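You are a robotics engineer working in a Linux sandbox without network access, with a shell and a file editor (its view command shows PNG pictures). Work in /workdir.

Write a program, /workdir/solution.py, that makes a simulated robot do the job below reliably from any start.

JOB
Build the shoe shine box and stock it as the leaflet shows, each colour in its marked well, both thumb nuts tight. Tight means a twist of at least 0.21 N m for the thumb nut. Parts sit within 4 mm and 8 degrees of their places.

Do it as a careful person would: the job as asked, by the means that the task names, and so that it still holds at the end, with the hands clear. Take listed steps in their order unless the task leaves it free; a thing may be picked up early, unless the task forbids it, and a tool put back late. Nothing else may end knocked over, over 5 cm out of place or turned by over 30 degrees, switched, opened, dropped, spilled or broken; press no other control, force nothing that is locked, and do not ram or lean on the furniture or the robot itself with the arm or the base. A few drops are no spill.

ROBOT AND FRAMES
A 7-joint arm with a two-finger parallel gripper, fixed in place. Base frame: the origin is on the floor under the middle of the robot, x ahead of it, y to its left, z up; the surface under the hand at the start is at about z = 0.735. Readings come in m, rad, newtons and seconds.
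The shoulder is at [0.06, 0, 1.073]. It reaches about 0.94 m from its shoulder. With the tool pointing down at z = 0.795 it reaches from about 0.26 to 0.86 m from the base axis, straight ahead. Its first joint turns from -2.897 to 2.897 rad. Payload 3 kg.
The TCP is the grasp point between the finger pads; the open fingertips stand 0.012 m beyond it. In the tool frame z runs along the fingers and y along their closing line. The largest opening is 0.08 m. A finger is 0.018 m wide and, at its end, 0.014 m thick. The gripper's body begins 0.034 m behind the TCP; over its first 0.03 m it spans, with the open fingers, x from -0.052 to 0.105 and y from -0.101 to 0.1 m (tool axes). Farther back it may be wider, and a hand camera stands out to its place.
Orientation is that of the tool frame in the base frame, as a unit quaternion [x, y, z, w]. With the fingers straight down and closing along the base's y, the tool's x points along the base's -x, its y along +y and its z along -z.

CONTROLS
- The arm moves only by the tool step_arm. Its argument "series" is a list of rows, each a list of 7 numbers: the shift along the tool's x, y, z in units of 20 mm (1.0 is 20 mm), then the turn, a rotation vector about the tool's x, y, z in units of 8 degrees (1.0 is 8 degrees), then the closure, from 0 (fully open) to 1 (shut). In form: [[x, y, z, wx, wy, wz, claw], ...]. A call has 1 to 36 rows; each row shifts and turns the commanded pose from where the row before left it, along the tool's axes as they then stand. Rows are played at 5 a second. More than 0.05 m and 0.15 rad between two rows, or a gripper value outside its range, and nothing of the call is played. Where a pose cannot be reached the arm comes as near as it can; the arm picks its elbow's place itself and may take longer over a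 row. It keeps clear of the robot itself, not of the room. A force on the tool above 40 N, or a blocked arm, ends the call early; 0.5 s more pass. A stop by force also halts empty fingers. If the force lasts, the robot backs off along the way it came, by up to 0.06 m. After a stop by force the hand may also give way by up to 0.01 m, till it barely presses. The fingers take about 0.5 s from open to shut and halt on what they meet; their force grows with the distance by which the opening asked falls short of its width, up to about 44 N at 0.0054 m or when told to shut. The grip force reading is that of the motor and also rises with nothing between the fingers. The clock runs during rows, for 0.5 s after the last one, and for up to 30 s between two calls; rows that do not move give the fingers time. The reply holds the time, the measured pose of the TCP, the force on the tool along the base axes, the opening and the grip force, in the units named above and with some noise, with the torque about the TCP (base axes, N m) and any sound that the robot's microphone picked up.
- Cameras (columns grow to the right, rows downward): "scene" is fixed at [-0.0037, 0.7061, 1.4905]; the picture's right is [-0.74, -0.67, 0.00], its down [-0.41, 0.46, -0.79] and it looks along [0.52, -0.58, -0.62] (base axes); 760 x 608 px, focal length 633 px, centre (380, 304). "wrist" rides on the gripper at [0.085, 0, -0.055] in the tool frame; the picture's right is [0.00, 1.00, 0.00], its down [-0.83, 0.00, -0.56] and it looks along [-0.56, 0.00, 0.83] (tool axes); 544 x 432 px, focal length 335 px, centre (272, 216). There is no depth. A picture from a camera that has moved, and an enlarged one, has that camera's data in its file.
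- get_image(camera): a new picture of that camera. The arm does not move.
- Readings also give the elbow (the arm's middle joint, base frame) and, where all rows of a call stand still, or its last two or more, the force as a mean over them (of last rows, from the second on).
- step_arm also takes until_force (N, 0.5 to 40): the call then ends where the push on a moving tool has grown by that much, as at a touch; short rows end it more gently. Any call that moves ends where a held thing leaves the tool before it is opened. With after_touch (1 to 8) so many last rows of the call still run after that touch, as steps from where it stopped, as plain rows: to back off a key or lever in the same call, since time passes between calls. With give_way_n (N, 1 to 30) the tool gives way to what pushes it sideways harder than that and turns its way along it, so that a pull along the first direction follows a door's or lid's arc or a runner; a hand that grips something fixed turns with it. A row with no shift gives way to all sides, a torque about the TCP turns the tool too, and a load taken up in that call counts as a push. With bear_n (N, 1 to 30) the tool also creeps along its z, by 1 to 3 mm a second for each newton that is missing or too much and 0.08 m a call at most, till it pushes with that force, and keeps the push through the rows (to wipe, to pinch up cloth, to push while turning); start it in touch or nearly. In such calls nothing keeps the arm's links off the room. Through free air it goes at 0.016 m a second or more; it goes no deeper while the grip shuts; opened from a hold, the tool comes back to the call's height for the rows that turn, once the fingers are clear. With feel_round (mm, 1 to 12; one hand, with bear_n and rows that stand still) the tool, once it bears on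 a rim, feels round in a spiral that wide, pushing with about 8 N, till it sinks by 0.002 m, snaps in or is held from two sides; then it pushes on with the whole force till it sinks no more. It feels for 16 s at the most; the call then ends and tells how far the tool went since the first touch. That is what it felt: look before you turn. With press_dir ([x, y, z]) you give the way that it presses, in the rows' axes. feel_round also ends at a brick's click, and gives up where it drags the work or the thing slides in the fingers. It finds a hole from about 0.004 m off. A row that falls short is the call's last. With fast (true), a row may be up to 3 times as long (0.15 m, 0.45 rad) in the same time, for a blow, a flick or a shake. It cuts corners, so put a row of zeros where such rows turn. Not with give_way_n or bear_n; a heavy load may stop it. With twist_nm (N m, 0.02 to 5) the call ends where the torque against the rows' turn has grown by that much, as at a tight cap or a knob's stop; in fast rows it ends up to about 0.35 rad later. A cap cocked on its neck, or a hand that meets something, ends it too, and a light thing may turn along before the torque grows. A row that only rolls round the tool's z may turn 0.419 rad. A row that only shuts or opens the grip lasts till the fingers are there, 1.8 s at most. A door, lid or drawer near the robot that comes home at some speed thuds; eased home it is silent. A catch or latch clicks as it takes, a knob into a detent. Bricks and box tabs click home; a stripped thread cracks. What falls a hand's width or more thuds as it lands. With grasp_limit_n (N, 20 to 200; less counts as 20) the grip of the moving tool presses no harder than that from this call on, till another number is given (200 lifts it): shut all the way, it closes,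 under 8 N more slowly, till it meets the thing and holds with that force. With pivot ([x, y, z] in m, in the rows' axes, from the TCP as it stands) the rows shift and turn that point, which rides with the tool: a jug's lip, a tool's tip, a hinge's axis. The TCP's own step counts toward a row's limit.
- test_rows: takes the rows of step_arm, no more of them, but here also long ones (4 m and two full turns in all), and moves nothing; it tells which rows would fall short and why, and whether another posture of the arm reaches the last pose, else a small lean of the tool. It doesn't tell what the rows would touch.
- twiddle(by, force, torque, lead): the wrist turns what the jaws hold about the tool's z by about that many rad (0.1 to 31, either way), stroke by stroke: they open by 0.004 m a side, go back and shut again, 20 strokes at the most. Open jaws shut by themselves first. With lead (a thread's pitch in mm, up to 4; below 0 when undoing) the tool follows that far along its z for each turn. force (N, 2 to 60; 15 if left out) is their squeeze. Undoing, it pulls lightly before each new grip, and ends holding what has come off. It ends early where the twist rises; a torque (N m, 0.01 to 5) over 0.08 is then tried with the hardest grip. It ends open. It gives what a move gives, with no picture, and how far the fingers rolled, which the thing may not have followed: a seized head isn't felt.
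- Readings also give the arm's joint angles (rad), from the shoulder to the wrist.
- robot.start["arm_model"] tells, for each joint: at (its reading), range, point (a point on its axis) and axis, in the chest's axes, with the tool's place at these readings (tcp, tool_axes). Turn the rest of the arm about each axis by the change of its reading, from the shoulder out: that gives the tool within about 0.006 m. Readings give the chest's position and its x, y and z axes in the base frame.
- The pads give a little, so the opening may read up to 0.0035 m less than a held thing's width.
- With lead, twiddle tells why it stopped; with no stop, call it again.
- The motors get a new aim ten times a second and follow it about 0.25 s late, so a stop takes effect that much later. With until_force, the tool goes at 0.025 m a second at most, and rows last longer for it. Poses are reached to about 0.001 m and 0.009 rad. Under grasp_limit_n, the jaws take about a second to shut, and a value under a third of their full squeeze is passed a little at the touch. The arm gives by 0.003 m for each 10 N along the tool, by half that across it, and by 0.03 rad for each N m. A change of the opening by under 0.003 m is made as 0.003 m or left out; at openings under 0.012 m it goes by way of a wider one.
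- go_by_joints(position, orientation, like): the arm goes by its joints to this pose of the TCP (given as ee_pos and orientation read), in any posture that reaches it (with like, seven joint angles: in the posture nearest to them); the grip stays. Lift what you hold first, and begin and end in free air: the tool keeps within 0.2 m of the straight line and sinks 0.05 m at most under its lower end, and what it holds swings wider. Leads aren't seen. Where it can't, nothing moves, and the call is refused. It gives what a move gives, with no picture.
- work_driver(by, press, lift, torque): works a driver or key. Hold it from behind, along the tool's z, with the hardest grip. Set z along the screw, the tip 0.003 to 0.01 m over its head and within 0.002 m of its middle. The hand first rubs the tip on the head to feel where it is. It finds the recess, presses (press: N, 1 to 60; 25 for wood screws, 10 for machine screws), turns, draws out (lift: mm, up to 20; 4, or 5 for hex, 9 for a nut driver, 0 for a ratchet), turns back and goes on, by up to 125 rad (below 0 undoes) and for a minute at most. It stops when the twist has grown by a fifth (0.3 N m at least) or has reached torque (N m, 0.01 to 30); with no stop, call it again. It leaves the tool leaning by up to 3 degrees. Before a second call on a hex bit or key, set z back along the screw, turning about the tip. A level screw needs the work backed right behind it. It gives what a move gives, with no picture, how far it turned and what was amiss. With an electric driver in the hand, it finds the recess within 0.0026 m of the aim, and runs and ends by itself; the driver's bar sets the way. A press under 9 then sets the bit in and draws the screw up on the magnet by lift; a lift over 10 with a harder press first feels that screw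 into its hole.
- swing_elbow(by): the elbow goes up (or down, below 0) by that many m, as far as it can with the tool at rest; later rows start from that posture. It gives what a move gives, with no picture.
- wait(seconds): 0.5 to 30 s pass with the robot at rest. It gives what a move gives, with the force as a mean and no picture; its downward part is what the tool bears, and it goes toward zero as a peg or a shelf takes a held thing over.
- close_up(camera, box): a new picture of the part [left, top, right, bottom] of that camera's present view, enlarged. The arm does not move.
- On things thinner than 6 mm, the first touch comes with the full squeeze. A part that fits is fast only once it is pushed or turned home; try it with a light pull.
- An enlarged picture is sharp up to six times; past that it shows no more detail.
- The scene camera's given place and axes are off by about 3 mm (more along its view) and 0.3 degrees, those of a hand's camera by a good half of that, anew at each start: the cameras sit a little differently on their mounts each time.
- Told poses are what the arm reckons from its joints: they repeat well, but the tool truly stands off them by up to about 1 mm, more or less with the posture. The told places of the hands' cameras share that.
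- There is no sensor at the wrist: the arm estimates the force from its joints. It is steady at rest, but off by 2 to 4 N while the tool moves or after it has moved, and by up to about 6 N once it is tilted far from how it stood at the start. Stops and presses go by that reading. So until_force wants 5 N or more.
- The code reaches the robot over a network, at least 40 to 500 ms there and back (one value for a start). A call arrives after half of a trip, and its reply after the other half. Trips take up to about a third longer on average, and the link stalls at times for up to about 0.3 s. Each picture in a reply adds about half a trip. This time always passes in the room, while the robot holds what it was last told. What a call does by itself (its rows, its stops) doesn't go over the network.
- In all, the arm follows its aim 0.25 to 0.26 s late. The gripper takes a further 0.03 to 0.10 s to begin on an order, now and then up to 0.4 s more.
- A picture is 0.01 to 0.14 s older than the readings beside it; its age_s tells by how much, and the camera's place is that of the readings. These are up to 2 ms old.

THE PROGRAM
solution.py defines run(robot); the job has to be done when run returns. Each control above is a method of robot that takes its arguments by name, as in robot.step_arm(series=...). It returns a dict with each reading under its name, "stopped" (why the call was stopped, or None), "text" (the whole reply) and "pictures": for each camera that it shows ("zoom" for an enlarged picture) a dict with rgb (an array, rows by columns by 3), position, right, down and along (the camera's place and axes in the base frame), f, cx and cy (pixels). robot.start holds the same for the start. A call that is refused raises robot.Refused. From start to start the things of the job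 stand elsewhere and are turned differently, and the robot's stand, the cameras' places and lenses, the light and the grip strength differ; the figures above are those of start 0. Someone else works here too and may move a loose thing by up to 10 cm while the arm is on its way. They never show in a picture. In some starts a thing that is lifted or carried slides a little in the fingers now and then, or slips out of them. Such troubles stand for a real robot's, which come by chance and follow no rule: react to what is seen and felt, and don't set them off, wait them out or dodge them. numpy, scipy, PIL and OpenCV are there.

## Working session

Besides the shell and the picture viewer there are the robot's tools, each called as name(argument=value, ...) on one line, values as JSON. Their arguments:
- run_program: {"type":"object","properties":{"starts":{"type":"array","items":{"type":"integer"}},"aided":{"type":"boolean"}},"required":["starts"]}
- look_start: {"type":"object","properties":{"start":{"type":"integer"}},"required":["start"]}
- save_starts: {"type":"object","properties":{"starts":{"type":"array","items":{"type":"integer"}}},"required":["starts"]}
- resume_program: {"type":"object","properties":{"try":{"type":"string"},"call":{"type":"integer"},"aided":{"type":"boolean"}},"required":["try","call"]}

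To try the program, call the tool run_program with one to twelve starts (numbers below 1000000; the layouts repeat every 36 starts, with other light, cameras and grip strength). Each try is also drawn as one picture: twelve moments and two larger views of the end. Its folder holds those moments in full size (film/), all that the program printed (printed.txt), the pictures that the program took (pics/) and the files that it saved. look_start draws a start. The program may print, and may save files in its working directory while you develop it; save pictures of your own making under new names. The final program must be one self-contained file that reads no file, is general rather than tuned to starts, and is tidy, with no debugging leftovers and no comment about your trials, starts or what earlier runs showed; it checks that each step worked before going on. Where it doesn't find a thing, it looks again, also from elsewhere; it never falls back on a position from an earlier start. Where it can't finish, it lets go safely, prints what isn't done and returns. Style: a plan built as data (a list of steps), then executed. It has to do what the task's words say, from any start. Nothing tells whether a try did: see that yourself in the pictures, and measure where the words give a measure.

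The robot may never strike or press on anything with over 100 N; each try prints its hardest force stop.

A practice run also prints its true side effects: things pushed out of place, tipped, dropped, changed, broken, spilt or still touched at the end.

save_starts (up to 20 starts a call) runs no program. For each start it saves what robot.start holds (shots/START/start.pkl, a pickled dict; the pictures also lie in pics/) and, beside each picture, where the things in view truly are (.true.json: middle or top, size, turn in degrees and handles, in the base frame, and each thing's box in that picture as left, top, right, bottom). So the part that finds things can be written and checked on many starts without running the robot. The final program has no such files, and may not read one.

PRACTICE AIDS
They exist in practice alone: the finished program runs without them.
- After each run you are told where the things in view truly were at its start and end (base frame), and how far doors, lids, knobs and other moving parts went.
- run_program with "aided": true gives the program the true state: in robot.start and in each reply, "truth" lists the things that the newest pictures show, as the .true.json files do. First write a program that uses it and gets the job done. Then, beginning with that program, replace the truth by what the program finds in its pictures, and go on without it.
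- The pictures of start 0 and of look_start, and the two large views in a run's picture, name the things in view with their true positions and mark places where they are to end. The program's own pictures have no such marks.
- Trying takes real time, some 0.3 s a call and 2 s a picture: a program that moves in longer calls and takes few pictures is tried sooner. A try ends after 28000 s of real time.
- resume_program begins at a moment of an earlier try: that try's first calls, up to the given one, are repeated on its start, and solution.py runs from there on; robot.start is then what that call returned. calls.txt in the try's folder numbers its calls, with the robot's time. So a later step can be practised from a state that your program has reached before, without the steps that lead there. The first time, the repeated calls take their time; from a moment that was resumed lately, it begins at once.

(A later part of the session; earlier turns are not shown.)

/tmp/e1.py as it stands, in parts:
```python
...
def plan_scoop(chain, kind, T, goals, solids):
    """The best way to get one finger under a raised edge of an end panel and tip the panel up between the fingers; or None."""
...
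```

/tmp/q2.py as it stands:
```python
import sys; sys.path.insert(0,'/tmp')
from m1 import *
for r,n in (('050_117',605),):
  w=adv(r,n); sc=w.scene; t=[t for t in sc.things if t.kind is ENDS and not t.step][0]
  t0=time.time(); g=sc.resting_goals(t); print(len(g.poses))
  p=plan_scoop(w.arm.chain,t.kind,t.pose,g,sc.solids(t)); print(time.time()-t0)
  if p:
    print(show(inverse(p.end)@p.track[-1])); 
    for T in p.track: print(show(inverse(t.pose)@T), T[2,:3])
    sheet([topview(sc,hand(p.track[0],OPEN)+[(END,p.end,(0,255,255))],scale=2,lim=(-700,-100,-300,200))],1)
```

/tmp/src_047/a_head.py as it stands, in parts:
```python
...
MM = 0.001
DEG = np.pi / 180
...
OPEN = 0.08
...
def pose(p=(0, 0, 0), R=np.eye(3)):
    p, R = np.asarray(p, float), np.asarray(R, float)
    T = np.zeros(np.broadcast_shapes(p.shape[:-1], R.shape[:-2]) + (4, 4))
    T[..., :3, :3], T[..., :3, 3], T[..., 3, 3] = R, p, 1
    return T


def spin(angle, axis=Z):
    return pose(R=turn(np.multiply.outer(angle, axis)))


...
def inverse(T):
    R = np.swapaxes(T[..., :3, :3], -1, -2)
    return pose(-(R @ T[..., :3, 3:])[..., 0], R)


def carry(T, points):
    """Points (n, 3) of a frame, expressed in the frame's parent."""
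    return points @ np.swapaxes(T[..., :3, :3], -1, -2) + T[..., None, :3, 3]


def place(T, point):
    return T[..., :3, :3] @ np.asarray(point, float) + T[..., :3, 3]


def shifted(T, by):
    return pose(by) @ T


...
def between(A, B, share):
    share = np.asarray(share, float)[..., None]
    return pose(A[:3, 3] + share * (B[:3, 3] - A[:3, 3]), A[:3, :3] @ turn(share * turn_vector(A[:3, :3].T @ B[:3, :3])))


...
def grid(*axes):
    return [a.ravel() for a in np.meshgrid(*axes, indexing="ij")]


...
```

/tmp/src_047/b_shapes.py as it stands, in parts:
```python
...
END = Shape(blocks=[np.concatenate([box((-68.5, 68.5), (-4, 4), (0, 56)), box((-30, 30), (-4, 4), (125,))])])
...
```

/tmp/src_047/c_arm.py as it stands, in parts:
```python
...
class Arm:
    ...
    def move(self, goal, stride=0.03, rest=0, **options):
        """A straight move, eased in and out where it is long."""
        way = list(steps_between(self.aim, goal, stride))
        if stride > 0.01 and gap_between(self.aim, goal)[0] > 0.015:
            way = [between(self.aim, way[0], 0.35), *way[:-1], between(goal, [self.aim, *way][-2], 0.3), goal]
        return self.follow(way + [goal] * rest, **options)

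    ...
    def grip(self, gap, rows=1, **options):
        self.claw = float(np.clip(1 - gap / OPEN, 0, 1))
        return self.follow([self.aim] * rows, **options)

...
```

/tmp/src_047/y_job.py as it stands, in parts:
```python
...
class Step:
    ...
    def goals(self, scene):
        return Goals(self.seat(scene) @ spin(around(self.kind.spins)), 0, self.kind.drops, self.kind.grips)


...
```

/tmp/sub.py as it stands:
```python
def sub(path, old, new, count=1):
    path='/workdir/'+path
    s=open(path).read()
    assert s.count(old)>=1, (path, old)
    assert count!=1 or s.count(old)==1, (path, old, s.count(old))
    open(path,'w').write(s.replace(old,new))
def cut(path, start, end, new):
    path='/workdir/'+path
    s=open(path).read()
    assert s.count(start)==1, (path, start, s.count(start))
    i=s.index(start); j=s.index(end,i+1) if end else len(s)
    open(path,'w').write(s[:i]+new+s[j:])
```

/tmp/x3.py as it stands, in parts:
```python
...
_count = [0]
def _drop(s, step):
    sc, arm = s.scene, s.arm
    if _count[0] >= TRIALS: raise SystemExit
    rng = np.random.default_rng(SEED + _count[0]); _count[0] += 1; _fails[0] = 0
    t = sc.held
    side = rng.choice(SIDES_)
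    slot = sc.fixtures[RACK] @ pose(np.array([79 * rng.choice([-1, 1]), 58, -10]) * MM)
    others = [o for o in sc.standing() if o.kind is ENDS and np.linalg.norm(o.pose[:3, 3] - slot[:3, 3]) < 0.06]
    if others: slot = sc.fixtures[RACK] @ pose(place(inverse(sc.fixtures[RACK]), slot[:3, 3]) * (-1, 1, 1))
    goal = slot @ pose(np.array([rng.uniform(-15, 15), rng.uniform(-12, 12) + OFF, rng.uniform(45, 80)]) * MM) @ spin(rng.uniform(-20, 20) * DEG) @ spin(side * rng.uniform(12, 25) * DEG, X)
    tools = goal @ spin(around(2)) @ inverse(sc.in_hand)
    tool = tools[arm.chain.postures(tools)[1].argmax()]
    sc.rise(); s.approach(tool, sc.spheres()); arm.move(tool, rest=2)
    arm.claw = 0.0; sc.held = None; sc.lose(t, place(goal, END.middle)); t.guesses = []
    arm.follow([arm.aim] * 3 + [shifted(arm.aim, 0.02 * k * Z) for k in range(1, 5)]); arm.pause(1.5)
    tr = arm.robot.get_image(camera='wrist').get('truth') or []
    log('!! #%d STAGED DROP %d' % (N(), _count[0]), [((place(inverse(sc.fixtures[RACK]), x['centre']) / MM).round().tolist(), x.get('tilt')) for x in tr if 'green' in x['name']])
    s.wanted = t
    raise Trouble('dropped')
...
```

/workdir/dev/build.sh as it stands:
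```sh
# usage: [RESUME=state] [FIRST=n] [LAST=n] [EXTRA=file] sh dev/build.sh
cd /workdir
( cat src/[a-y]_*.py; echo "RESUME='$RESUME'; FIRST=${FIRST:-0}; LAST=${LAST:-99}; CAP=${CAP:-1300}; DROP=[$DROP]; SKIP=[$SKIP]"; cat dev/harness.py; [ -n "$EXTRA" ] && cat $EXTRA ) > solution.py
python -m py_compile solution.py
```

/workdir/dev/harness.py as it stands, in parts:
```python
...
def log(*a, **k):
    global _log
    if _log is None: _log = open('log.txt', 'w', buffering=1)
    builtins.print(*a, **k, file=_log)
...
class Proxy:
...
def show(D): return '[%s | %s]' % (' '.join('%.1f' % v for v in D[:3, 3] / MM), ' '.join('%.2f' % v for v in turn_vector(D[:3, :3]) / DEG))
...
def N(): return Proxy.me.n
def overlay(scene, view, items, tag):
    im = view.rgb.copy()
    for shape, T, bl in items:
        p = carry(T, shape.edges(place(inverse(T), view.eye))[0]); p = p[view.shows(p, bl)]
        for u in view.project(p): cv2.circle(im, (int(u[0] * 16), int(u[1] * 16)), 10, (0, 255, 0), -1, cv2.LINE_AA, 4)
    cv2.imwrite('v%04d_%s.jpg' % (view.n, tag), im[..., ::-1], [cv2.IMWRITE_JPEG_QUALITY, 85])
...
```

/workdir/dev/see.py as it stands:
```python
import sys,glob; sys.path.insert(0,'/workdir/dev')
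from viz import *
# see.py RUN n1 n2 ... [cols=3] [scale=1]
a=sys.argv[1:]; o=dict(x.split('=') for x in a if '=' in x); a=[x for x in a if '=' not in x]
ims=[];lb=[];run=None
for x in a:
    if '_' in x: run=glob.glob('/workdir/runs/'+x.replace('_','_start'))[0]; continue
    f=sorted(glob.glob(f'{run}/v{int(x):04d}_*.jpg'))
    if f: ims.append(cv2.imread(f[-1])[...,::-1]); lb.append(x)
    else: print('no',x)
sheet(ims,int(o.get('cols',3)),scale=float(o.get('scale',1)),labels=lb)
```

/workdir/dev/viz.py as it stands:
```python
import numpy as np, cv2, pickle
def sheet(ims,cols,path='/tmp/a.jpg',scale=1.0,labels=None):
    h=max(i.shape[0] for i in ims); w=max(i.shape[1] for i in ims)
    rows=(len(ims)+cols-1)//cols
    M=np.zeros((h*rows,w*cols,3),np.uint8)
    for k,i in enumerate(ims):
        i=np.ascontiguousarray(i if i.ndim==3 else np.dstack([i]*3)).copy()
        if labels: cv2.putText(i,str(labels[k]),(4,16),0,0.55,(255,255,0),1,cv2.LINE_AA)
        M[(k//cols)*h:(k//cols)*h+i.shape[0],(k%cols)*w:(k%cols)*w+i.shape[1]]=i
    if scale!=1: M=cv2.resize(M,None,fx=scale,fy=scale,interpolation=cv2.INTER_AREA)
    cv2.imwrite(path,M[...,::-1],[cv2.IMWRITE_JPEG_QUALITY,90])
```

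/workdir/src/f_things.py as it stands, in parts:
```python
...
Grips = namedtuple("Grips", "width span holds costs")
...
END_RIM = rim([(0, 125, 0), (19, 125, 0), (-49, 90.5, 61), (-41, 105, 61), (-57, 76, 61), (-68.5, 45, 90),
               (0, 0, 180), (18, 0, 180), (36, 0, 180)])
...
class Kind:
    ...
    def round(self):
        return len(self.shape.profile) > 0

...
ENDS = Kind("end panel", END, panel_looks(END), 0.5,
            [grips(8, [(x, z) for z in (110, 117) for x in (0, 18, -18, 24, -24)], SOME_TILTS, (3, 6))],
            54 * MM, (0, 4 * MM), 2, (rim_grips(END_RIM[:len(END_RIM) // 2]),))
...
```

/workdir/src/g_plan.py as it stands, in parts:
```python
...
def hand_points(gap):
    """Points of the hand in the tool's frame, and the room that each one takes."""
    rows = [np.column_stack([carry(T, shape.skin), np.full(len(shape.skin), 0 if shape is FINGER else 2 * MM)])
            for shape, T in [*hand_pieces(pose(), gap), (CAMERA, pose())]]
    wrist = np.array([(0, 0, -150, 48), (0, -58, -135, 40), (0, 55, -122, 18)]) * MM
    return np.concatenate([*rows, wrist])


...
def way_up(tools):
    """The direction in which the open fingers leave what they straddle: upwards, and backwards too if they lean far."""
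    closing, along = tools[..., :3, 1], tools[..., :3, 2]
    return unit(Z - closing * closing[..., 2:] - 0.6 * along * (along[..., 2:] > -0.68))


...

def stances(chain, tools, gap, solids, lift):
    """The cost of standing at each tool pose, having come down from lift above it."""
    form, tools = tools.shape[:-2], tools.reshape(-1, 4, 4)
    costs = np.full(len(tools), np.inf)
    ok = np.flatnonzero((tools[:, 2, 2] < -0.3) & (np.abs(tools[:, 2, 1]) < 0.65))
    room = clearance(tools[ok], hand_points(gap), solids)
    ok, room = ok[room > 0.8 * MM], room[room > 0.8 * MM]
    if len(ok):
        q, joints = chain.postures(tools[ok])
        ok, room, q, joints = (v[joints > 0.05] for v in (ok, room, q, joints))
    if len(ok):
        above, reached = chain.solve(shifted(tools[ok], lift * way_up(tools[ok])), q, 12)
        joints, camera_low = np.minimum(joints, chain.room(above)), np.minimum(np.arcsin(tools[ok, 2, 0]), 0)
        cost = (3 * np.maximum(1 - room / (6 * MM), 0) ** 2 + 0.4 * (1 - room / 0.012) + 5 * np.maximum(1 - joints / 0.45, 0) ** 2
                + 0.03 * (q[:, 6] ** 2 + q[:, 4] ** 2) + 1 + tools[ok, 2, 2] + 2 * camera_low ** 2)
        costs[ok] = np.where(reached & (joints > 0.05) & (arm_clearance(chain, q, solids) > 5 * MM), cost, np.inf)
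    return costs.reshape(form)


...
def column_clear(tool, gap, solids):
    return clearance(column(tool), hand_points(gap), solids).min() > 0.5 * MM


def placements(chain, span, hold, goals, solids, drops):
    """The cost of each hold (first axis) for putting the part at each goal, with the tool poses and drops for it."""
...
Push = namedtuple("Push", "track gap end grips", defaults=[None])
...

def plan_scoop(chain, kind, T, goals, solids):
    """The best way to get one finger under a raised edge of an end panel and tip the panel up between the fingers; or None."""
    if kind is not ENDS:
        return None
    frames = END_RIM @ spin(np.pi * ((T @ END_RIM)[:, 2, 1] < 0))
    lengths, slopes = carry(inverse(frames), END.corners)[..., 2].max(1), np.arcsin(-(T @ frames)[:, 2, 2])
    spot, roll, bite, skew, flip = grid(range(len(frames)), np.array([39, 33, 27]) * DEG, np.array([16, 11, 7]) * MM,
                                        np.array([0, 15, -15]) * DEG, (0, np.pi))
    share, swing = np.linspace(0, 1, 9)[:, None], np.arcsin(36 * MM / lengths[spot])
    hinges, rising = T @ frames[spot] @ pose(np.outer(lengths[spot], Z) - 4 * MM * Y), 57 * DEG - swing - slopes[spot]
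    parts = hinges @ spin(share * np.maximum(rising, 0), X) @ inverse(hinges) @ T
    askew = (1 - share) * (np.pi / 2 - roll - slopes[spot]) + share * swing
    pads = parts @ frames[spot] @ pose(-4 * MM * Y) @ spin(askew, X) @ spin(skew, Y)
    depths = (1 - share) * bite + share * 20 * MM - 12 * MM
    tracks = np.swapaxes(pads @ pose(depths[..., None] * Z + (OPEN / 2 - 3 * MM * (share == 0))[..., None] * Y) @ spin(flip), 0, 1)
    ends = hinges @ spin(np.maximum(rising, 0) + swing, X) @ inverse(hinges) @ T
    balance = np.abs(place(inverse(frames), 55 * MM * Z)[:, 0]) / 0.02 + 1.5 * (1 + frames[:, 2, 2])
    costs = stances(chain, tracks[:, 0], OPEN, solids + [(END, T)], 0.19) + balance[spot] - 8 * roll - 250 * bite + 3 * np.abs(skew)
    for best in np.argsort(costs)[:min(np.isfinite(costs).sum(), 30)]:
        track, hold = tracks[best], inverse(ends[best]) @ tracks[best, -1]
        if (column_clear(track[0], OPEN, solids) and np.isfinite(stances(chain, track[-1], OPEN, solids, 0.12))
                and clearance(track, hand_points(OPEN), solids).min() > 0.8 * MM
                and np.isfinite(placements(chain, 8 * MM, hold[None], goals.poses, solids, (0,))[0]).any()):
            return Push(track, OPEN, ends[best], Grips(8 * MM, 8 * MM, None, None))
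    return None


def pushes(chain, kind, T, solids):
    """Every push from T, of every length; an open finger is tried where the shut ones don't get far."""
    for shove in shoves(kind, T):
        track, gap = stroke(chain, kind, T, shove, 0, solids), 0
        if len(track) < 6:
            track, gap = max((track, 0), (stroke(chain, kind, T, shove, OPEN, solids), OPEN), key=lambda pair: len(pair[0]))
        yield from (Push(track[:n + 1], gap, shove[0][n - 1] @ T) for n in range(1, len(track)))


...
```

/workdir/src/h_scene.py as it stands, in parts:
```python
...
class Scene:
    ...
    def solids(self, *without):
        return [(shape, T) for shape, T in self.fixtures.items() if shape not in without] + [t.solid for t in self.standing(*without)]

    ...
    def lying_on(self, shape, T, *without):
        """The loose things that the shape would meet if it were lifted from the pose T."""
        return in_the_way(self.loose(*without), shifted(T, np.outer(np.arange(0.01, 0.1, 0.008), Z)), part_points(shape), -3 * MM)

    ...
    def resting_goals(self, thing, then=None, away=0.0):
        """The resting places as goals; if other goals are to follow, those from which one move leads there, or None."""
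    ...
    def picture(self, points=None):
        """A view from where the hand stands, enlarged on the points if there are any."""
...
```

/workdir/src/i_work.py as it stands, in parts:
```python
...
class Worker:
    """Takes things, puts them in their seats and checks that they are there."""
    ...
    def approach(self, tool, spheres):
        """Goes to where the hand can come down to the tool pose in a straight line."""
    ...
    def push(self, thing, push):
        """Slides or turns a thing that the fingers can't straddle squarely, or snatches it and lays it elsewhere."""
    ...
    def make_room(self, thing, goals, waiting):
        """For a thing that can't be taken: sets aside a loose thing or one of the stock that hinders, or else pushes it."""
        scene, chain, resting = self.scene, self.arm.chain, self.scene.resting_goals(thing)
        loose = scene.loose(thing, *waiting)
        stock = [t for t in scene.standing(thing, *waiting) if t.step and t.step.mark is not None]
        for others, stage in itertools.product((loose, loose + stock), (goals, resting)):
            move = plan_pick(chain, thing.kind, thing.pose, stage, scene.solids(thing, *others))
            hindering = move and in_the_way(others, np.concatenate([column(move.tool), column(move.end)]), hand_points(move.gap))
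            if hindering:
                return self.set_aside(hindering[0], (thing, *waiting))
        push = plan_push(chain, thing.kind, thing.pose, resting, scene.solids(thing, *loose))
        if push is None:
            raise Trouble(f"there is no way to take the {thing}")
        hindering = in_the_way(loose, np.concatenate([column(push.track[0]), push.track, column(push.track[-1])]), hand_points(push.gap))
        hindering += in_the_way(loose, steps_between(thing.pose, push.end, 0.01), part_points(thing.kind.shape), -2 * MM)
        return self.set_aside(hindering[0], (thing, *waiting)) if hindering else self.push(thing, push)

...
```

```bash
cd /workdir && cat > /tmp/lg.sh <<'EOF'
grep -h -E '^(!|left|   T|Trace|  File|[A-Za-z]*Error)|advance|release|shut gap|stopped' $(ls -d /workdir/runs/* | tail -1)/log.txt | cut -c1-${1:-190}
EOF
sh /tmp/lg.sh
```

```text
   #478 advance green end panel at [-423.9 -141.8 8.7 | -0.08 0.11 99.56] cpu 3
!  #478 take green end panel cost 1.0 gap 22 hold [24.5 0.0 113.0 | 0.00 10.00 0.00] tool z [-0.11 -0.13 -0.98]
   #486 shut gap 7.8 force [ 0.29 -0.42 -0.02]
   T #487 held green end panel in tool [14.7  0.2 55.6], believed [15.4  0.  53.9] tilt 0
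!! #492 lost green end panel near [0.12 0.48 0.88]
   T #493 green end panel moved [0.116, 0.475, 0.879] -> [0.155, 0.451, 0.776] tilt 17 -> 90 yaw 42.0 -> 48.0 (tcp [0.15 0.48 1.01])
!! #495 STAGED DROP 1 [([-62.0, -14.0, 23.0], 90), ([79.0, 58.0, 52.0], 0)]
!! #495 an end panel into its slots: dropped
   #517 advance green end panel at [-417.2 -120.9 40.7 | 65.40 74.16 74.86] cpu 7
!! #517 make room green end panel
!! #517 push green end panel gap 80 n 9 move [-160.2 -20.6 374.2 | 7.11 -56.03 -0.04]
   T #525 green end panel moved [0.155, 0.451, 0.776] -> [0.146, 0.458, 0.776] tilt 90 -> 90 yaw 48.0 -> 48.0 (tcp [0.15 0.45 0.87])
   #529 shut gap 0.0 force [ 2.03 -0.7  -3.26]
!! #530 lost green end panel near [0.13 0.47 0.84]
!! #530 an end panel into its slots: the green end panel has left the fingers
   #544 advance green end panel at [-428.3 -122.9 40.6 | -72.50 63.35 -63.92] cpu 65
!! #544 make room green end panel
!! #544 set aside black foot rest
   #550 advance black foot rest at [-378.6 -54.0 18.4 | -0.08 0.11 99.89] cpu 120
!! #550 make room black foot rest
!! #550 set aside green end panel
   #556 advance green end panel at [-449.8 14.2 8.7 | -0.08 0.11 99.51] cpu 122
!  #556 take green end panel cost 0.0 gap 22 hold [-0.0 0.0 113.0 | 0.00 -0.00 0.00] tool z [-0.  0. -1.]
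   #564 shut gap 7.8 force [ 1.93  0.36 -1.13]
   T #565 held green end panel in tool [ 0.7 -0.4 51.8], believed [ 0.   0.  50.5] tilt 0
!! #566 set down green end panel
   #578 release at [304.9 -70.6 7.9 | -0.21 0.26 51.51] force [2.  0.8 2.5]
   #591 advance green end panel at [-428.2 -123.0 40.9 | -72.36 63.30 -64.01] cpu 124
!! #591 make room green end panel
!! #591 set aside black foot rest
   #597 advance black foot rest at [-378.8 -53.9 18.4 | -0.08 0.11 99.91] cpu 206
!! #597 make room black foot rest
!! #597 set aside green end panel
   #603 advance green end panel at [304.9 -70.4 8.4 | -0.11 0.06 51.85] cpu 208
!  #603 take green end panel cost 0.0 gap 22 hold [-0.0 0.0 113.0 | 0.00 -0.00 0.00] tool z [-0. -0. -1.]
   #611 shut gap 7.8 force [ 1.85  0.02 -1.76]
   T #612 held green end panel in tool [ 1.3 -0.5 50.7], believed [ 0.   0.  50.5] tilt 0
!! #613 set down green end panel
   #622 release at [295.6 3.1 8.2 | -0.30 0.02 6.37] force [ 1.4 -0.3  0.3]
   #635 advance green end panel at [-428.3 -122.9 40.8 | -72.36 63.29 -64.01] cpu 209
!! #635 make room green end panel
!! #635 set aside black foot rest
!! #641 an end panel into its slots: there is no room to set the black foot rest aside
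   #654 advance green end panel at [-428.4 -122.9 40.7 | -72.38 63.30 -63.97] cpu 299
!! #654 make room green end panel
!! #654 set aside black foot rest
!! #660 an end panel into its slots: there is no room to set the black foot rest aside
   #673 advance green end panel at [-428.3 -122.9 40.9 | -72.41 63.28 -64.04] cpu 387
!! #673 make room green end panel
!! #673 set aside black foot rest
!! #679 an end panel into its slots: there is no room to set the black foot rest aside
left [13] calls 683 cpu 474
```

```bash
cd /workdir && cat > /tmp/x4.py <<'EOF'
def _test(s, step):
    sc, arm = s.scene, s.arm
    t = [t for t in sc.things if t.kind is ENDS and t.pose[2, 2] < 0.5][0]
    p = plan_scoop(arm.chain, ENDS, t.pose, sc.resting_goals(t), sc.solids(t)); track = p.track
    def note(tag):
        v = sc.picture(); overlay(sc, v, [(END, t.pose, [])], 'r')
        x = min((x for x in Proxy.me.last['truth'] if 'green' in x['name']), key=lambda x: np.linalg.norm(x['centre'] - t.centre))
        log('!  #%d %s centre %s tilt %s tool %s force %s' % (N(), tag, (place(inverse(t.pose), x['centre']) / MM).round(1), x.get('tilt'), show(inverse(t.pose) @ arm.tool), arm.force))
    arm.grip(OPEN); s.approach(track[0], hand_points(OPEN)); note('above')
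    arm.move(shifted(track[0], 0.035 * way_up(track[0])), rest=2); note('near')
    arm.move(track[0], stride=0.004, rest=1, until_force=9); note('start')
    for a, b in zip(track[:4], track[1:]):
        for T in (between(a, b, 0.5), b):
            arm.move(T, stride=0.003, rest=1); note('on')
    raise SystemExit
STEP13.action = _test
Worker.undone = lambda self, plan: [STEP13]
EOF
RESUME="051:125:517:13:15" EXTRA=/tmp/x4.py sh dev/build.sh
```

```text
(no output)
```

resume_program(try="051_start125", call=517, aided=true)

```text
start 125: the program ran to its end; ended at 956 s after 28 calls; force stops 0; side effects: none; picture: runs/052_start125/film.png
truly, at the start (base frame, m): shine box base middle [0.47, 0.252, 0.818], turned -50.0 degrees; green end panel middle [0.089, 0.485, 0.805], turned 50.0 degrees; red side panel middle [0.26, 0.443, 0.769], turned 50.0 degrees; green end panel middle [0.191, 0.605, 0.805], turned 50.0 degrees; red side panel middle [0.295, 0.414, 0.769], turned 50.0 degrees; yellow divider middle [0.23, 0.469, 0.769], turned 50.0 degrees; foot rest middle [0.184, 0.507, 0.762], turned 50.0 degrees; black polish tin middle [0.487, -0.01, 0.75], turned 16.0 degrees; black dauber middle [0.681, 0.036, 0.787], turned 39.0 degrees; brown polish tin middle [0.755, -0.096, 0.753], turned 58.0 degrees; brown dauber middle [0.553, 0.026, 0.787], turned -122.0 degrees; cream polish tin middle [0.772, 0.096, 0.753], turned 145.0 degrees; cream dauber middle [0.851, 0.028, 0.787], turned -174.0 degrees; blue bottle middle [0.623, 0.076, 0.789], turned -168.0 degrees; white bottle middle [0.631, -0.047, 0.789], turned -20.0 degrees; thumb nut middle [0.819, -0.025, 0.751], turned 80.0 degrees
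truly, at the end (base frame, m): shine box base middle [0.47, 0.252, 0.818], turned -50.0 degrees; green end panel middle [0.146, 0.458, 0.776], turned 47.0 degrees; red side panel middle [0.415, 0.206, 0.775], turned -50.0 degrees; green end panel middle [0.191, 0.605, 0.805], turned 50.0 degrees; red side panel middle [0.525, 0.299, 0.775], turned 130.0 degrees; yellow divider middle [0.47, 0.252, 0.775], turned 40.0 degrees; foot rest middle [0.185, 0.507, 0.762], turned 50.0 degrees; black polish tin middle [0.467, 0.201, 0.773], turned -48.0 degrees; black dauber middle [0.413, 0.254, 0.793], turned 109.0 degrees; brown polish tin middle [0.522, 0.246, 0.773], turned 128.0 degrees; brown dauber middle [0.446, 0.282, 0.793], turned 8.0 degrees; cream polish tin middle [0.527, 0.184, 0.773], turned 169.0 degrees; cream dauber middle [0.479, 0.308, 0.793], turned 46.0 degrees; blue bottle middle [0.387, 0.298, 0.795], turned 127.0 degrees; white bottle middle [0.439, 0.341, 0.795], turned -10.0 degrees; thumb nut middle [0.819, -0.025, 0.751], turned 80.0 degrees
left [13] calls 545 cpu 3
```

```bash
cd /workdir && sh /tmp/lg.sh | grep -v ' T #'; ls runs/052*/ | grep jpg | tr '\n' ' '
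```

```text
!  #525 above centre [ 0.3 -0.1 62.5] tilt 90 tool [1.1 190.4 237.8 | -0.02 -162.70 76.84] force [ 0.8   0.96 -2.61]
!  #527 near centre [ 0.3 -0.1 62.5] tilt 90 tool [0.1 46.9 119.3 | -0.01 -162.72 76.86] force [ 0.68 -1.49 -2.  ]
!  #529 start centre [ 0.3 -0.1 62.5] tilt 90 tool [0.4 20.1 97.0 | -0.01 -162.74 76.87] force [ 1.4 -1.2 -2.5]
!  #531 on centre [ 0.3  0.9 61.1] tilt 88 tool [-0.3 26.1 95.0 | -0.01 -162.72 76.83] force [ 1.  -0.8 -3.6]
!  #533 on centre [-0.3  3.  59. ] tilt 85 tool [-0.2 32.0 93.8 | 0.13 -162.42 77.56] force [ 1.7  0.  -4.8]
!  #535 on centre [-0.2  4.  57.6] tilt 83 tool [0.1 36.4 92.5 | -0.44 -161.86 78.31] force [ 1.  -1.2 -4. ]
!  #537 on centre [-0.2  5.  56.2] tilt 80 tool [0.3 41.7 91.3 | -0.31 -161.62 79.01] force [ 1.1 -1.7 -4.2]
!  #539 on centre [-0.   6.  53.3] tilt 77 tool [-0.3 46.6 89.2 | -0.15 -161.33 79.74] force [ 2.2 -0.8 -3.5]
!  #541 on centre [-0.7  0.  51.1] tilt 90 tool [0.7 50.4 87.6 | -0.19 -161.33 79.75] force [ 1.9 -1.1 -3.5]
!  #543 on centre [-0.7  0.  51.1] tilt 90 tool [0.2 54.9 85.5 | -0.08 -161.02 80.45] force [ 1.1 -0.3 -3.9]
!  #545 on centre [-0.7  0.  51.1] tilt 90 tool [-0.3 59.8 83.3 | -0.09 160.64 -81.09] force [ 1.1 -0.8 -3.5]
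left [13] calls 545 cpu 3
v0525_r.jpg v0527_r.jpg v0529_r.jpg v0531_r.jpg v0533_r.jpg v0535_r.jpg v0537_r.jpg v0539_r.jpg v0541_r.jpg v0543_r.jpg v0545_r.jpg 
```

```bash
cd /workdir && python dev/see.py 052_125 527 529 533 537 539 541 cols=3
```

```text
(no output)
```

View /tmp/a.jpg

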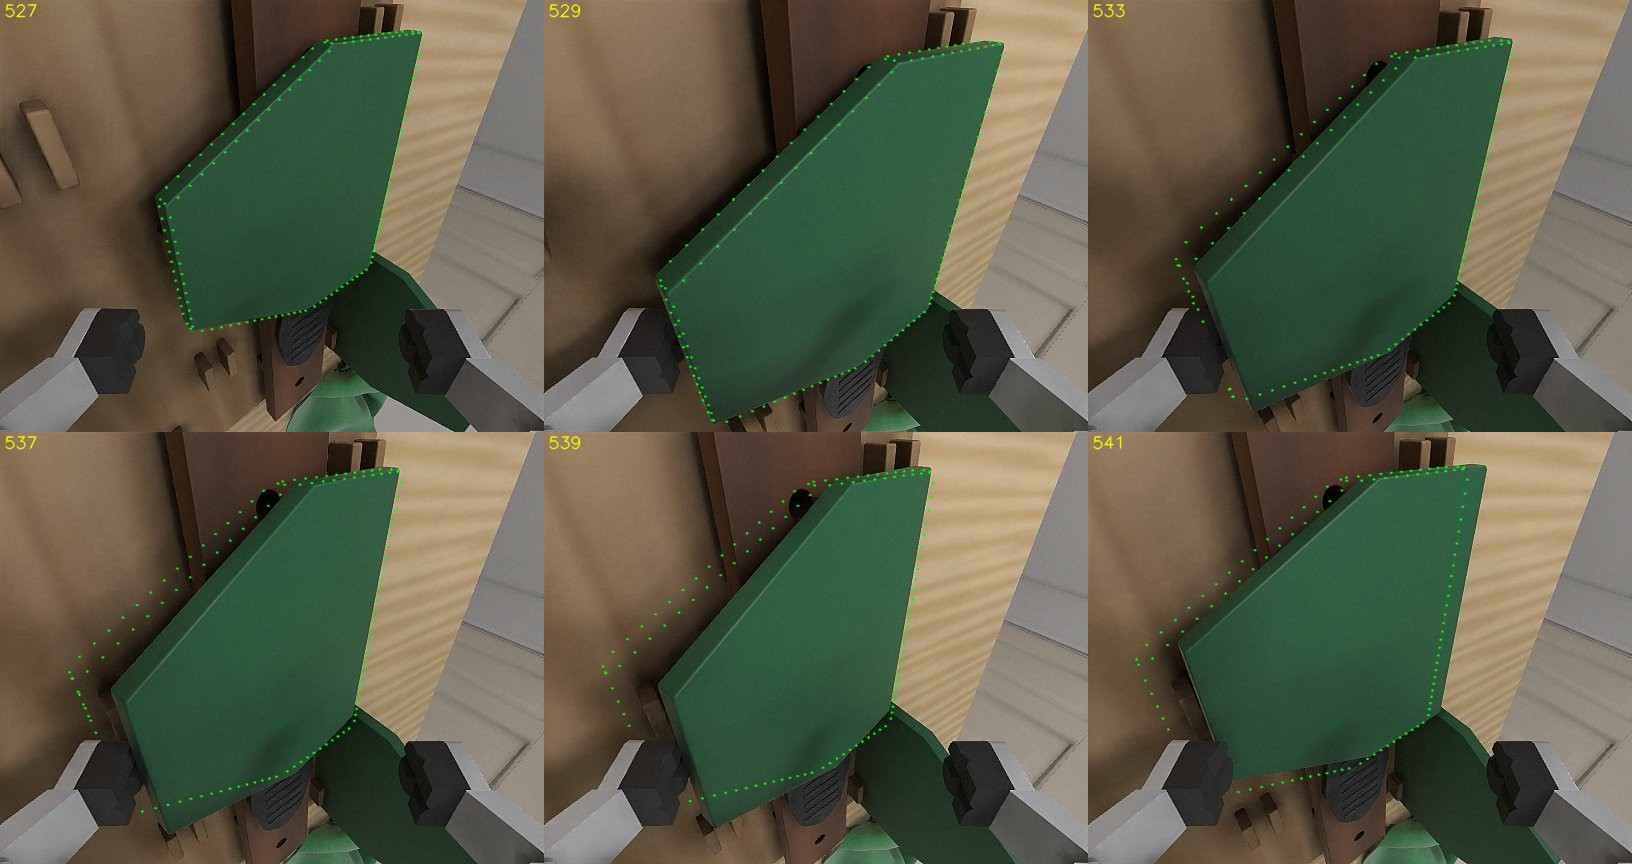

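```bash
cd /workdir && cat > /tmp/e2.py <<'EOF'
import sys; sys.path.insert(0,'/tmp')
from sub import *
sub('src/g_plan.py', 'def stances(chain, tools, gap, solids, lift):\n    """The cost of standing at each tool pose, having come down from lift above it."""',
 'def stances(chain, tools, gap, solids, lift, roll=40 * DEG):\n    """The cost of standing at each tool pose, having come down from lift above it, with the closing line level to within roll."""')
sub('src/g_plan.py', '(np.abs(tools[:, 2, 1]) < 0.65))', '(np.abs(tools[:, 2, 1]) < np.sin(roll)))')
cut('src/g_plan.py', 'def plan_scoop', 'def pushes', '''def scoop_track(T, frame, roll, last_roll, bite, twist):
    """The tool poses that tip a lying end panel up by the rim's frame, and the panel's pose once the fingers have shut.

    The lower finger starts by bite under the rim and goes deeper as the hand rolls; its shutting lifts the rim the last of the way.
    """
    length, slope = carry(inverse(frame), END.corners)[:, 2].max(), np.arcsin(-(T @ frame)[2, 2])
    share, hinge = np.linspace(0, 1, 7), T @ frame @ pose(length * Z - 4 * MM * Y)
    shutting = np.arcsin(36 * MM / length)
    rising = max(np.pi / 2 - last_roll - shutting - slope, 0)
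    parts = hinge @ spin(np.append(share * rising, rising + shutting), X) @ inverse(hinge) @ T
    pads = parts[:-1] @ frame @ pose(-4 * MM * Y) @ spin(np.interp(share, (0, 1), (np.pi / 2 - roll - slope, shutting)), X)
    offsets = np.outer(np.interp(share, (0, 1), (bite, 28 * MM)) - 12 * MM, Z) + np.outer(OPEN / 2 - 2 * MM * (share == 0), Y)
    return pads @ pose(offsets) @ twist, parts[-1]


def plan_scoop(chain, kind, T, goals, solids):
    """The best way to get one finger under a raised edge of an end panel and tip the panel up between the fingers; or None."""
    if kind is not ENDS:
        return None
    frames = END_RIM @ spin(np.pi * ((T @ END_RIM)[:, 2, 1] < 0))
    balance = np.abs(place(inverse(frames), 55 * MM * Z)[:, 0]) / 0.02 + 1.5 * (1 + frames[:, 2, 2])
    spot, roll, last_roll, bite, lean, flip = grid(range(len(frames)), np.array([48, 42, 35]) * DEG, np.array([60, 52]) * DEG,
                                                   np.array([24, 19, 14]) * MM, np.array([0, 18, -18]) * DEG, (0, np.pi))
    tracks, ends = map(np.array, zip(*map(scoop_track, itertools.repeat(T), frames[spot], roll, last_roll, bite, spin(lean, Y) @ spin(flip))))
    costs = balance[spot] - 10 * roll - 4 * last_roll - 350 * bite + 3 * np.abs(lean)
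    costs += stances(chain, tracks[:, 0], OPEN, solids + [(END, T)], 0.19, 65 * DEG)
    live = np.isfinite(costs)
    costs[live] += stances(chain, tracks[live, 2::2], OPEN, solids, 0.12, 65 * DEG).mean(1)
    for best in np.argsort(costs)[:min(np.isfinite(costs).sum(), 30)]:
        hold = inverse(ends[best]) @ tracks[best, -1]
        if column_clear(tracks[best, 0], OPEN, solids) and np.isfinite(placements(chain, 8 * MM, hold[None], goals.poses, solids, (0,))[0]).any():
            return Push(tracks[best], OPEN, ends[best], Grips(8 * MM, 8 * MM, None, None))
    return None


''')
EOF
python /tmp/e2.py; sed -i "s/(('050_117',605),)/(('050_117',605),('051_125',517),('051_125',544))/; s/for T in p.track:/for T in p.track[::3]:/" /tmp/q2.py; export OMP_NUM_THREADS=1 OPENBLAS_NUM_THREADS=1; python /tmp/q2.py
```

```text
102
1.3797855377197266
[19.0 0.0 103.7 | -180.00 -0.00 -0.00]
[19.0 -12.7 88.8 | -132.38 -0.00 -0.00] [-0.001  0.669 -0.743]
[19.0 -38.6 85.5 | -137.38 -0.00 -0.00] [-0.001  0.731 -0.682]
[19.0 -62.5 79.7 | -142.38 -0.00 -0.00] [-0.001  0.788 -0.616]
86
1.1736185550689697
[-31.1 0.0 80.6 | 155.09 0.00 91.36]
[-31.3 30.3 80.7 | 145.24 -9.71 85.55] [ 0.874  0.109 -0.473]
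[-28.9 31.6 79.3 | 144.75 -10.15 85.27] [ 0.874  0.114 -0.472]
[-26.8 30.8 78.2 | 144.26 -10.59 84.98] [ 0.874  0.119 -0.471]
58
1.1597545146942139
[-31.1 0.0 80.6 | 155.09 0.00 91.36]
[-31.3 30.3 80.7 | 145.24 -9.71 85.55] [ 0.874  0.109 -0.473]
[-28.9 31.6 79.3 | 144.75 -10.15 85.27] [ 0.874  0.114 -0.472]
[-26.8 30.8 78.2 | 144.26 -10.59 84.98] [ 0.874  0.119 -0.471]
```

```bash
cd /workdir && python - <<'EOF'
import sys; sys.path.insert(0,'/tmp')
from sub import *
sub('src/g_plan.py', '    if kind is not ENDS:\n        return None\n    frames', '    if kind is not ENDS or abs(T[2, 1]) < 0.5:\n        return None\n    frames')
EOF
sed -i "s/t.kind is ENDS and not t.step/t.kind is ENDS and t.pose[2,2]<0.7/" /tmp/q2.py; export OMP_NUM_THREADS=1 OPENBLAS_NUM_THREADS=1; python /tmp/q2.py
```

```text
102
1.348531723022461
[19.0 0.0 103.7 | -180.00 -0.00 -0.00]
[19.0 -12.7 88.8 | -132.38 -0.00 -0.00] [-0.001  0.669 -0.743]
[19.0 -38.6 85.5 | -137.38 -0.00 -0.00] [-0.001  0.731 -0.682]
[19.0 -62.5 79.7 | -142.38 -0.00 -0.00] [-0.001  0.788 -0.616]
70
1.5066838264465332
[0.0 0.0 103.7 | 0.00 -180.00 -0.00]
[-0.0 23.1 98.3 | -0.00 -168.34 63.74] [-0.003  0.743 -0.669]
[-0.0 43.7 90.6 | -0.00 -169.42 60.79] [-0.003  0.766 -0.643]
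[0.0 62.3 79.9 | -0.00 -170.46 57.83] [-0.003  0.788 -0.616]
70
1.4205870628356934
[0.0 0.0 21.3 | -0.00 0.00 -0.00]
[0.0 -19.3 30.8 | -42.39 0.00 -0.00] [ 0.    -0.743 -0.669]
[0.0 -36.2 33.9 | -36.39 0.00 -0.00] [ 0.    -0.809 -0.588]
[0.0 -51.9 37.6 | -30.39 0.00 -0.00] [ 0.    -0.866 -0.5  ]
```

```bash
cd /workdir && python - <<'EOF'
import sys; sys.path.insert(0,'/tmp')
from sub import *
sub('src/i_work.py', '''        loose = scene.loose(thing, *waiting)
        stock =''', '''        scoop = plan_scoop(chain, thing.kind, thing.pose, resting, scene.solids(thing))
        if scoop:
            return self.push(thing, scoop)
        loose = [t for t in scene.loose(thing, *waiting) if thing not in scene.lying_on(*t.solid, t)]
        stock =''')
sub('src/i_work.py', '''"""For a thing that can't be taken: sets aside a loose thing or one of the stock that hinders, or else pushes it."""''',
 '''"""For a thing that can't be taken: scoops it up, sets aside a loose thing or one of the stock that hinders, or pushes it."""''')
EOF
RESUME="050:125:471:13:15" CAP=1500 EXTRA=/tmp/x3a.py sh dev/build.sh
```

```text
(no output)
```

resume_program(try="050_start125", call=471, aided=true)

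```text
start 125: the program ran to its end; ended at 1692 s after 379 calls; force stops 0; side effects: shine end0 is still touched; picture: runs/053_start125/film.png
truly, at the start (base frame, m): shine box base middle [0.47, 0.252, 0.818], turned -50.0 degrees; green end panel middle [0.089, 0.485, 0.805], turned 50.0 degrees; red side panel middle [0.26, 0.443, 0.769], turned 50.0 degrees; green end panel middle [0.191, 0.605, 0.805], turned 50.0 degrees; red side panel middle [0.295, 0.414, 0.769], turned 50.0 degrees; yellow divider middle [0.23, 0.469, 0.769], turned 50.0 degrees; foot rest middle [0.184, 0.507, 0.762], turned 50.0 degrees; black polish tin middle [0.487, -0.01, 0.75], turned 16.0 degrees; black dauber middle [0.681, 0.036, 0.787], turned 39.0 degrees; brown polish tin middle [0.755, -0.096, 0.753], turned 58.0 degrees; brown dauber middle [0.553, 0.026, 0.787], turned -122.0 degrees; cream polish tin middle [0.772, 0.096, 0.753], turned 145.0 degrees; cream dauber middle [0.851, 0.028, 0.787], turned -174.0 degrees; blue bottle middle [0.623, 0.076, 0.789], turned -168.0 degrees; white bottle middle [0.631, -0.047, 0.789], turned -20.0 degrees; thumb nut middle [0.819, -0.025, 0.751], turned 80.0 degrees
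truly, at the end (base frame, m): shine box base middle [0.47, 0.252, 0.818], turned -50.0 degrees; green end panel middle [0.612, -0.027, 0.835], turned -88.0 degrees; red side panel middle [0.415, 0.206, 0.775], turned -50.0 degrees; green end panel middle [0.191, 0.605, 0.805], turned 50.0 degrees; red side panel middle [0.525, 0.299, 0.775], turned 130.0 degrees; yellow divider middle [0.47, 0.252, 0.775], turned 40.0 degrees; foot rest middle [0.184, 0.507, 0.762], turned 50.0 degrees; black polish tin middle [0.467, 0.201, 0.773], turned -48.0 degrees; black dauber middle [0.413, 0.254, 0.793], turned 109.0 degrees; brown polish tin middle [0.522, 0.246, 0.773], turned 128.0 degrees; brown dauber middle [0.446, 0.282, 0.793], turned 8.0 degrees; cream polish tin middle [0.527, 0.184, 0.773], turned 169.0 degrees; cream dauber middle [0.479, 0.308, 0.793], turned 46.0 degrees; blue bottle middle [0.387, 0.298, 0.795], turned 127.0 degrees; white bottle middle [0.439, 0.341, 0.795], turned -10.0 degrees; thumb nut middle [0.819, -0.025, 0.751], turned 80.0 degrees
left [13] calls 850 cpu 236
```

```bash
cd /workdir && sh /tmp/lg.sh 170 | grep -v -E 'shut gap 7|lost green|dropped' | tail -n +4 | head -70
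```

```text
   T #493 green end panel moved [0.116, 0.476, 0.88] -> [0.141, 0.437, 0.776] tilt 18 -> 90 yaw 42.0 -> 44.0 (tcp [0.14 0.48 1.01])
!! #495 STAGED DROP 1 [([-82.0, -13.0, 23.0], 90), ([79.0, 58.0, 52.0], 0)]
   #517 advance green end panel at [-416.4 -137.0 41.1 | 67.07 71.88 72.30] cpu 7
!! #517 make room green end panel
!! #517 push green end panel gap 80 n 7 move [-88.1 -6.2 -178.0 | -2.62 38.32 -0.04]
   T #525 green end panel moved [0.141, 0.437, 0.776] -> [0.155, 0.417, 0.777] tilt 90 -> 118 yaw 44.0 -> 40.0 (tcp [0.13 0.45 0.84])
   T #527 green end panel moved [0.155, 0.417, 0.777] -> [0.158, 0.414, 0.783] tilt 118 -> 126 yaw 40.0 -> 41.0 (tcp [0.13 0.45 0.84])
   T #528 green end panel moved [0.158, 0.414, 0.783] -> [0.16, 0.412, 0.787] tilt 126 -> 131 yaw 41.0 -> 41.0 (tcp [0.13 0.45 0.84])
   T #529 green end panel moved [0.16, 0.412, 0.787] -> [0.162, 0.41, 0.791] tilt 131 -> 135 yaw 41.0 -> 42.0 (tcp [0.13 0.45 0.84])
   T #530 held green end panel in tool [ 4.8  7.4 71.2], believed [ 0.  -0.  41.2] tilt 136
!! #531 set down green end panel
   T #535 held green end panel in tool [ 4.5  4.8 71.3], believed [ 8.3  0.2 63. ] tilt 165
   T #544 held green end panel in tool [ 5.5  3.9 69.6], believed [ 4.4 -0.5 72.2] tilt 176
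   #546 step_arm: stopped in row 5: the force on the tool changed by as much as was asked; the commanded pose now lies on the ro [0.6, 0.4, -2.3] [-0.02, 0.0, -0.09]
   T #546 held green end panel in tool [ 4.8  1.3 65.2], believed [ 4.4 -0.5 72.2] tilt 178
   #549 step_arm: stopped in row 4: the force on the tool changed by as much as was asked; the commanded pose now lies on the ro [0.9, -0.4, -0.1] [0.0, 0.09, 0.04]
   T #550 held green end panel in tool [ 4.2 -0.8 65.5], believed [ 4.4 -0.5 72.2] tilt 179
   #551 release at [-251.7 78.3 132.3 | 116.36 137.08 -0.07] force [ 0.1 -0.1 -1.8]
   T #552 green end panel moved [0.368, 0.495, 0.812] -> [0.368, 0.494, 0.805] tilt 179 -> 180 yaw 50.0 -> 50.0 (tcp [0.37 0.5  0.88])
   #563 advance green end panel at [-250.7 77.6 133.5 | -116.28 -137.31 0.11] cpu 67
!  #563 take green end panel cost 21.6 gap 22 hold [36.0 0.0 8.0 | 0.00 165.00 0.00] tool z [ 0.17  0.2  -0.97]
   T #572 held green end panel in tool [-20.9  -0.1  62.9], believed [-20.7   0.   62. ] tilt 180
!! #573 set down green end panel
   #582 release at [-408.2 -233.6 96.2 | -81.09 -95.97 -47.61] force [-1.2 -0.3  4.2]
   #594 advance green end panel at [-407.8 -233.0 96.1 | -81.29 -96.28 -47.25] cpu 83
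!  #594 take green end panel cost 12.7 gap 22 hold [-50.0 0.0 72.1 | 0.00 -61.00 0.00] tool z [-0.55 -0.65 -0.52]
   T #603 held green end panel in tool [-16.    0.5  49.2], believed [-15.8   0.   48.4] tilt 119
!! #604 set down green end panel
   #616 release at [305.3 -71.2 8.5 | -0.18 0.09 141.81] force [-0.7  0.2  1.2]
   #625 advance green end panel at [304.8 -71.1 8.2 | -0.04 0.15 141.88] cpu 91
!  #625 take green end panel cost 1.0 gap 22 hold [24.5 0.0 113.0 | 0.00 10.00 0.00] tool z [-0.01  0.17 -0.98]
   T #634 held green end panel in tool [15.7 -0.3 55.1], believed [15.4  0.  53.9] tilt 0
!! #635 RECOVERED
   T #643 green end panel moved [0.096, 0.471, 0.848] -> [0.133, 0.436, 0.776] tilt 22 -> 89 yaw -126.0 -> -118.0 (tcp [0.13 0.48 0.98])
!! #645 STAGED DROP 2 [([-87.0, -7.0, 23.0], 89), ([79.0, 58.0, 52.0], 0)]
   #667 advance green end panel at [-415.7 -162.1 39.3 | 61.36 81.82 89.48] cpu 94
!! #667 make room green end panel
!! #667 push green end panel gap 80 n 7 move [-52.5 -47.7 270.4 | 13.39 -33.69 -3.34]
   T #675 green end panel moved [0.133, 0.436, 0.776] -> [0.118, 0.444, 0.784] tilt 89 -> 66 yaw -118.0 -> -119.0 (tcp [0.15 0.42 0.84])
   T #676 green end panel moved [0.118, 0.444, 0.784] -> [0.116, 0.445, 0.788] tilt 66 -> 61 yaw -119.0 -> -119.0 (tcp [0.15 0.42 0.84])
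   T #678 green end panel moved [0.116, 0.445, 0.788] -> [0.112, 0.447, 0.795] tilt 61 -> 53 yaw -119.0 -> -120.0 (tcp [0.15 0.42 0.84])
   T #679 green end panel moved [0.112, 0.447, 0.795] -> [0.108, 0.448, 0.8] tilt 53 -> 51 yaw -120.0 -> -116.0 (tcp [0.15 0.42 0.84])
   T #680 held green end panel in tool [-1.7 -0.2 58.4], believed [ 0.  -0.  41.2] tilt 51
!! #681 set down green end panel
   #692 release at [-423.8 -142.1 10.0 | -0.29 0.48 99.34] force [ 1.4 -0.1  4.6]
   #701 advance green end panel at [-423.6 -143.3 8.3 | -0.08 0.11 99.28] cpu 151
!  #701 take green end panel cost 1.0 gap 22 hold [24.5 0.0 113.0 | 0.00 10.00 0.00] tool z [-0.11 -0.13 -0.98]
   T #710 held green end panel in tool [14.4 -0.2 55. ], believed [15.4  0.  53.9] tilt 0
!! #711 RECOVERED
   T #716 green end panel moved [0.089, 0.468, 0.867] -> [0.094, 0.423, 0.772] tilt 18 -> 89 yaw -147.0 -> -156.0 (tcp [0.12 0.47 1.  ])
!! #718 STAGED DROP 3 [([-123.0, 14.0, 19.0], 89), ([79.0, 58.0, 52.0], 0)]
   #740 advance green end panel at [-433.2 -160.0 36.4 | 78.30 52.88 61.54] cpu 155
!! #740 make room green end panel
!! #740 push green end panel gap 80 n 7 move [-16.3 -64.9 -111.9 | -33.97 10.12 -0.93]
   T #749 green end panel moved [0.094, 0.423, 0.772] -> [0.103, 0.427, 0.792] tilt 89 -> 98 yaw -156.0 -> -157.0 (tcp [0.06 0.43 0.84])
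   T #750 green end panel moved [0.103, 0.427, 0.792] -> [0.106, 0.428, 0.796] tilt 98 -> 100 yaw -157.0 -> -157.0 (tcp [0.06 0.43 0.84])
   T #752 green end panel moved [0.106, 0.428, 0.796] -> [0.112, 0.431, 0.802] tilt 100 -> 103 yaw -157.0 -> -157.0 (tcp [0.06 0.43 0.84])
   T #753 green end panel moved [0.112, 0.431, 0.802] -> [0.116, 0.431, 0.808] tilt 103 -> 89 yaw -157.0 -> -155.0 (tcp [0.06 0.43 0.84])
   T #754 held green end panel in tool [20.3 -0.7 60.9], believed [17.5 -0.  47.7] tilt 89
!! #755 set down green end panel
   #766 release at [-259.6 126.5 97.1 | 80.98 95.64 -47.98] force [1.9 2.2 6.2]
   #778 advance green end panel at [-259.4 123.4 95.4 | 81.01 95.98 -47.83] cpu 214
!  #778 take green end panel cost 16.2 gap 22 hold [-60.5 0.0 45.0 | 155.88 -0.00 -90.00] tool z [-0.01 -0.01 -1.  ]
   T #787 held green end panel in tool [-15.3   0.6  62.7], believed [-15.1  -0.   61.1] tilt 119
!! #788 set down green end panel
   T #796 held green end panel in tool [-15.9   0.2  61. ], believed [-15.1  -0.4  61.1] tilt 120
   #797 step_arm: stopped in row 5: the force on the tool changed by as much as was asked; the commanded pose now lies on the ro [1.5, -0.5, -0.5] [0.03, 0.12, 0.15]
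   #797 release at [-304.7 -141.8 96.0 | -98.59 83.79 57.87] force [ 1.5 -0.5 -0.5]
   #809 advance green end panel at [-303.5 -142.1 96.0 | -99.20 83.81 57.84] cpu 228
!  #809 take green end panel cost 11.3 gap 22 hold [-42.0 0.0 86.6 | 0.00 -61.00 0.00] tool z [-0.55 -0.65 -0.52]
```

```bash
cd /workdir && python - <<'EOF'
import sys; sys.path.insert(0,'/tmp')
from sub import *
sub('src/g_plan.py', '''    return pads @ pose(offsets) @ twist, parts[-1]
''', '''    return pads @ pose(offsets) @ twist, shifted(parts[-1], 0.015 * pads[-1, :3, 2])
''')
sub('src/g_plan.py', '''    The lower finger starts by bite under the rim and goes deeper as the hand rolls; its shutting lifts the rim the last of the way.
''', '''    The lower finger starts by bite under the rim and goes deeper as the hand rolls, though the panel slides before it somewhat;
    its shutting lifts the rim the last of the way.
''')
sub('/workdir/../tmp/x3.py', "if _count[0] >= TRIALS: raise SystemExit", "if _count[0] >= TRIALS: raise SystemExit\n    log('!! #%d next' % N())")
EOF
(echo "SEED=11; TRIALS=4; SIDES_=[-1]; OFF=-15"; cat /tmp/x3.py) > /tmp/x3a.py; RESUME="050:138:475:13:15" CAP=1500 EXTRA=/tmp/x3a.py sh dev/build.sh
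```

```text
Traceback (most recent call last):
  File "<stdin>", line 10, in <module>
  File "/tmp/sub.py", line 3, in sub
    s=open(path).read()
      ~~~~^^^^^^
FileNotFoundError: [Errno 2] No such file or directory: '/workdir//workdir/../tmp/x3.py'
```

resume_program(try="050_start138", call=475, aided=true)

```text
start 138: the program ran to its end; ended at 1153 s after 187 calls; force stops 0; side effects: none; picture: runs/054_start138/film.png
truly, at the start (base frame, m): shine box base middle [0.512, 0.391, 0.818], turned -47.0 degrees; green end panel middle [0.135, 0.632, 0.805], turned 40.0 degrees; red side panel middle [0.298, 0.563, 0.769], turned 40.0 degrees; green end panel middle [0.255, 0.734, 0.805], turned 40.0 degrees; red side panel middle [0.327, 0.529, 0.769], turned 40.0 degrees; yellow divider middle [0.272, 0.593, 0.769], turned 40.0 degrees; foot rest middle [0.233, 0.639, 0.762], turned 40.0 degrees; black polish tin middle [0.829, 0.059, 0.752], turned -73.0 degrees; black dauber middle [0.641, 0.036, 0.787], turned -27.0 degrees; brown polish tin middle [0.552, 0.062, 0.75], turned -89.0 degrees; brown dauber middle [0.894, 0.116, 0.779], turned -160.0 degrees; cream polish tin middle [0.769, 0.018, 0.753], turned -58.0 degrees; cream dauber middle [0.667, 0.1, 0.787], turned -22.0 degrees; blue bottle middle [0.849, 0.214, 0.789], turned 48.0 degrees; white bottle middle [0.692, 0.268, 0.789], turned -150.0 degrees; thumb nut middle [0.581, 0.185, 0.746], turned -69.0 degrees
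truly, at the end (base frame, m): shine box base middle [0.512, 0.391, 0.818], turned -47.0 degrees; green end panel middle [0.135, 0.632, 0.805], turned 40.0 degrees; red side panel middle [0.459, 0.341, 0.775], turned -47.0 degrees; green end panel middle [0.213, 0.78, 0.75], turned 71.0 degrees; red side panel middle [0.564, 0.441, 0.775], turned 133.0 degrees; yellow divider middle [0.511, 0.39, 0.775], turned 44.0 degrees; foot rest middle [0.238, 0.634, 0.762], turned 38.0 degrees; black polish tin middle [0.512, 0.339, 0.773], turned -13.0 degrees; black dauber middle [0.455, 0.389, 0.793], turned 46.0 degrees; brown polish tin middle [0.565, 0.387, 0.773], turned -60.0 degrees; brown dauber middle [0.487, 0.418, 0.793], turned 3.0 degrees; cream polish tin middle [0.571, 0.327, 0.773], turned 30.0 degrees; cream dauber middle [0.517, 0.447, 0.793], turned -24.0 degrees; blue bottle middle [0.427, 0.431, 0.795], turned -134.0 degrees; white bottle middle [0.476, 0.478, 0.795], turned -166.0 degrees; thumb nut middle [0.581, 0.185, 0.746], turned -69.0 degrees
left [13] calls 662 cpu 421
```

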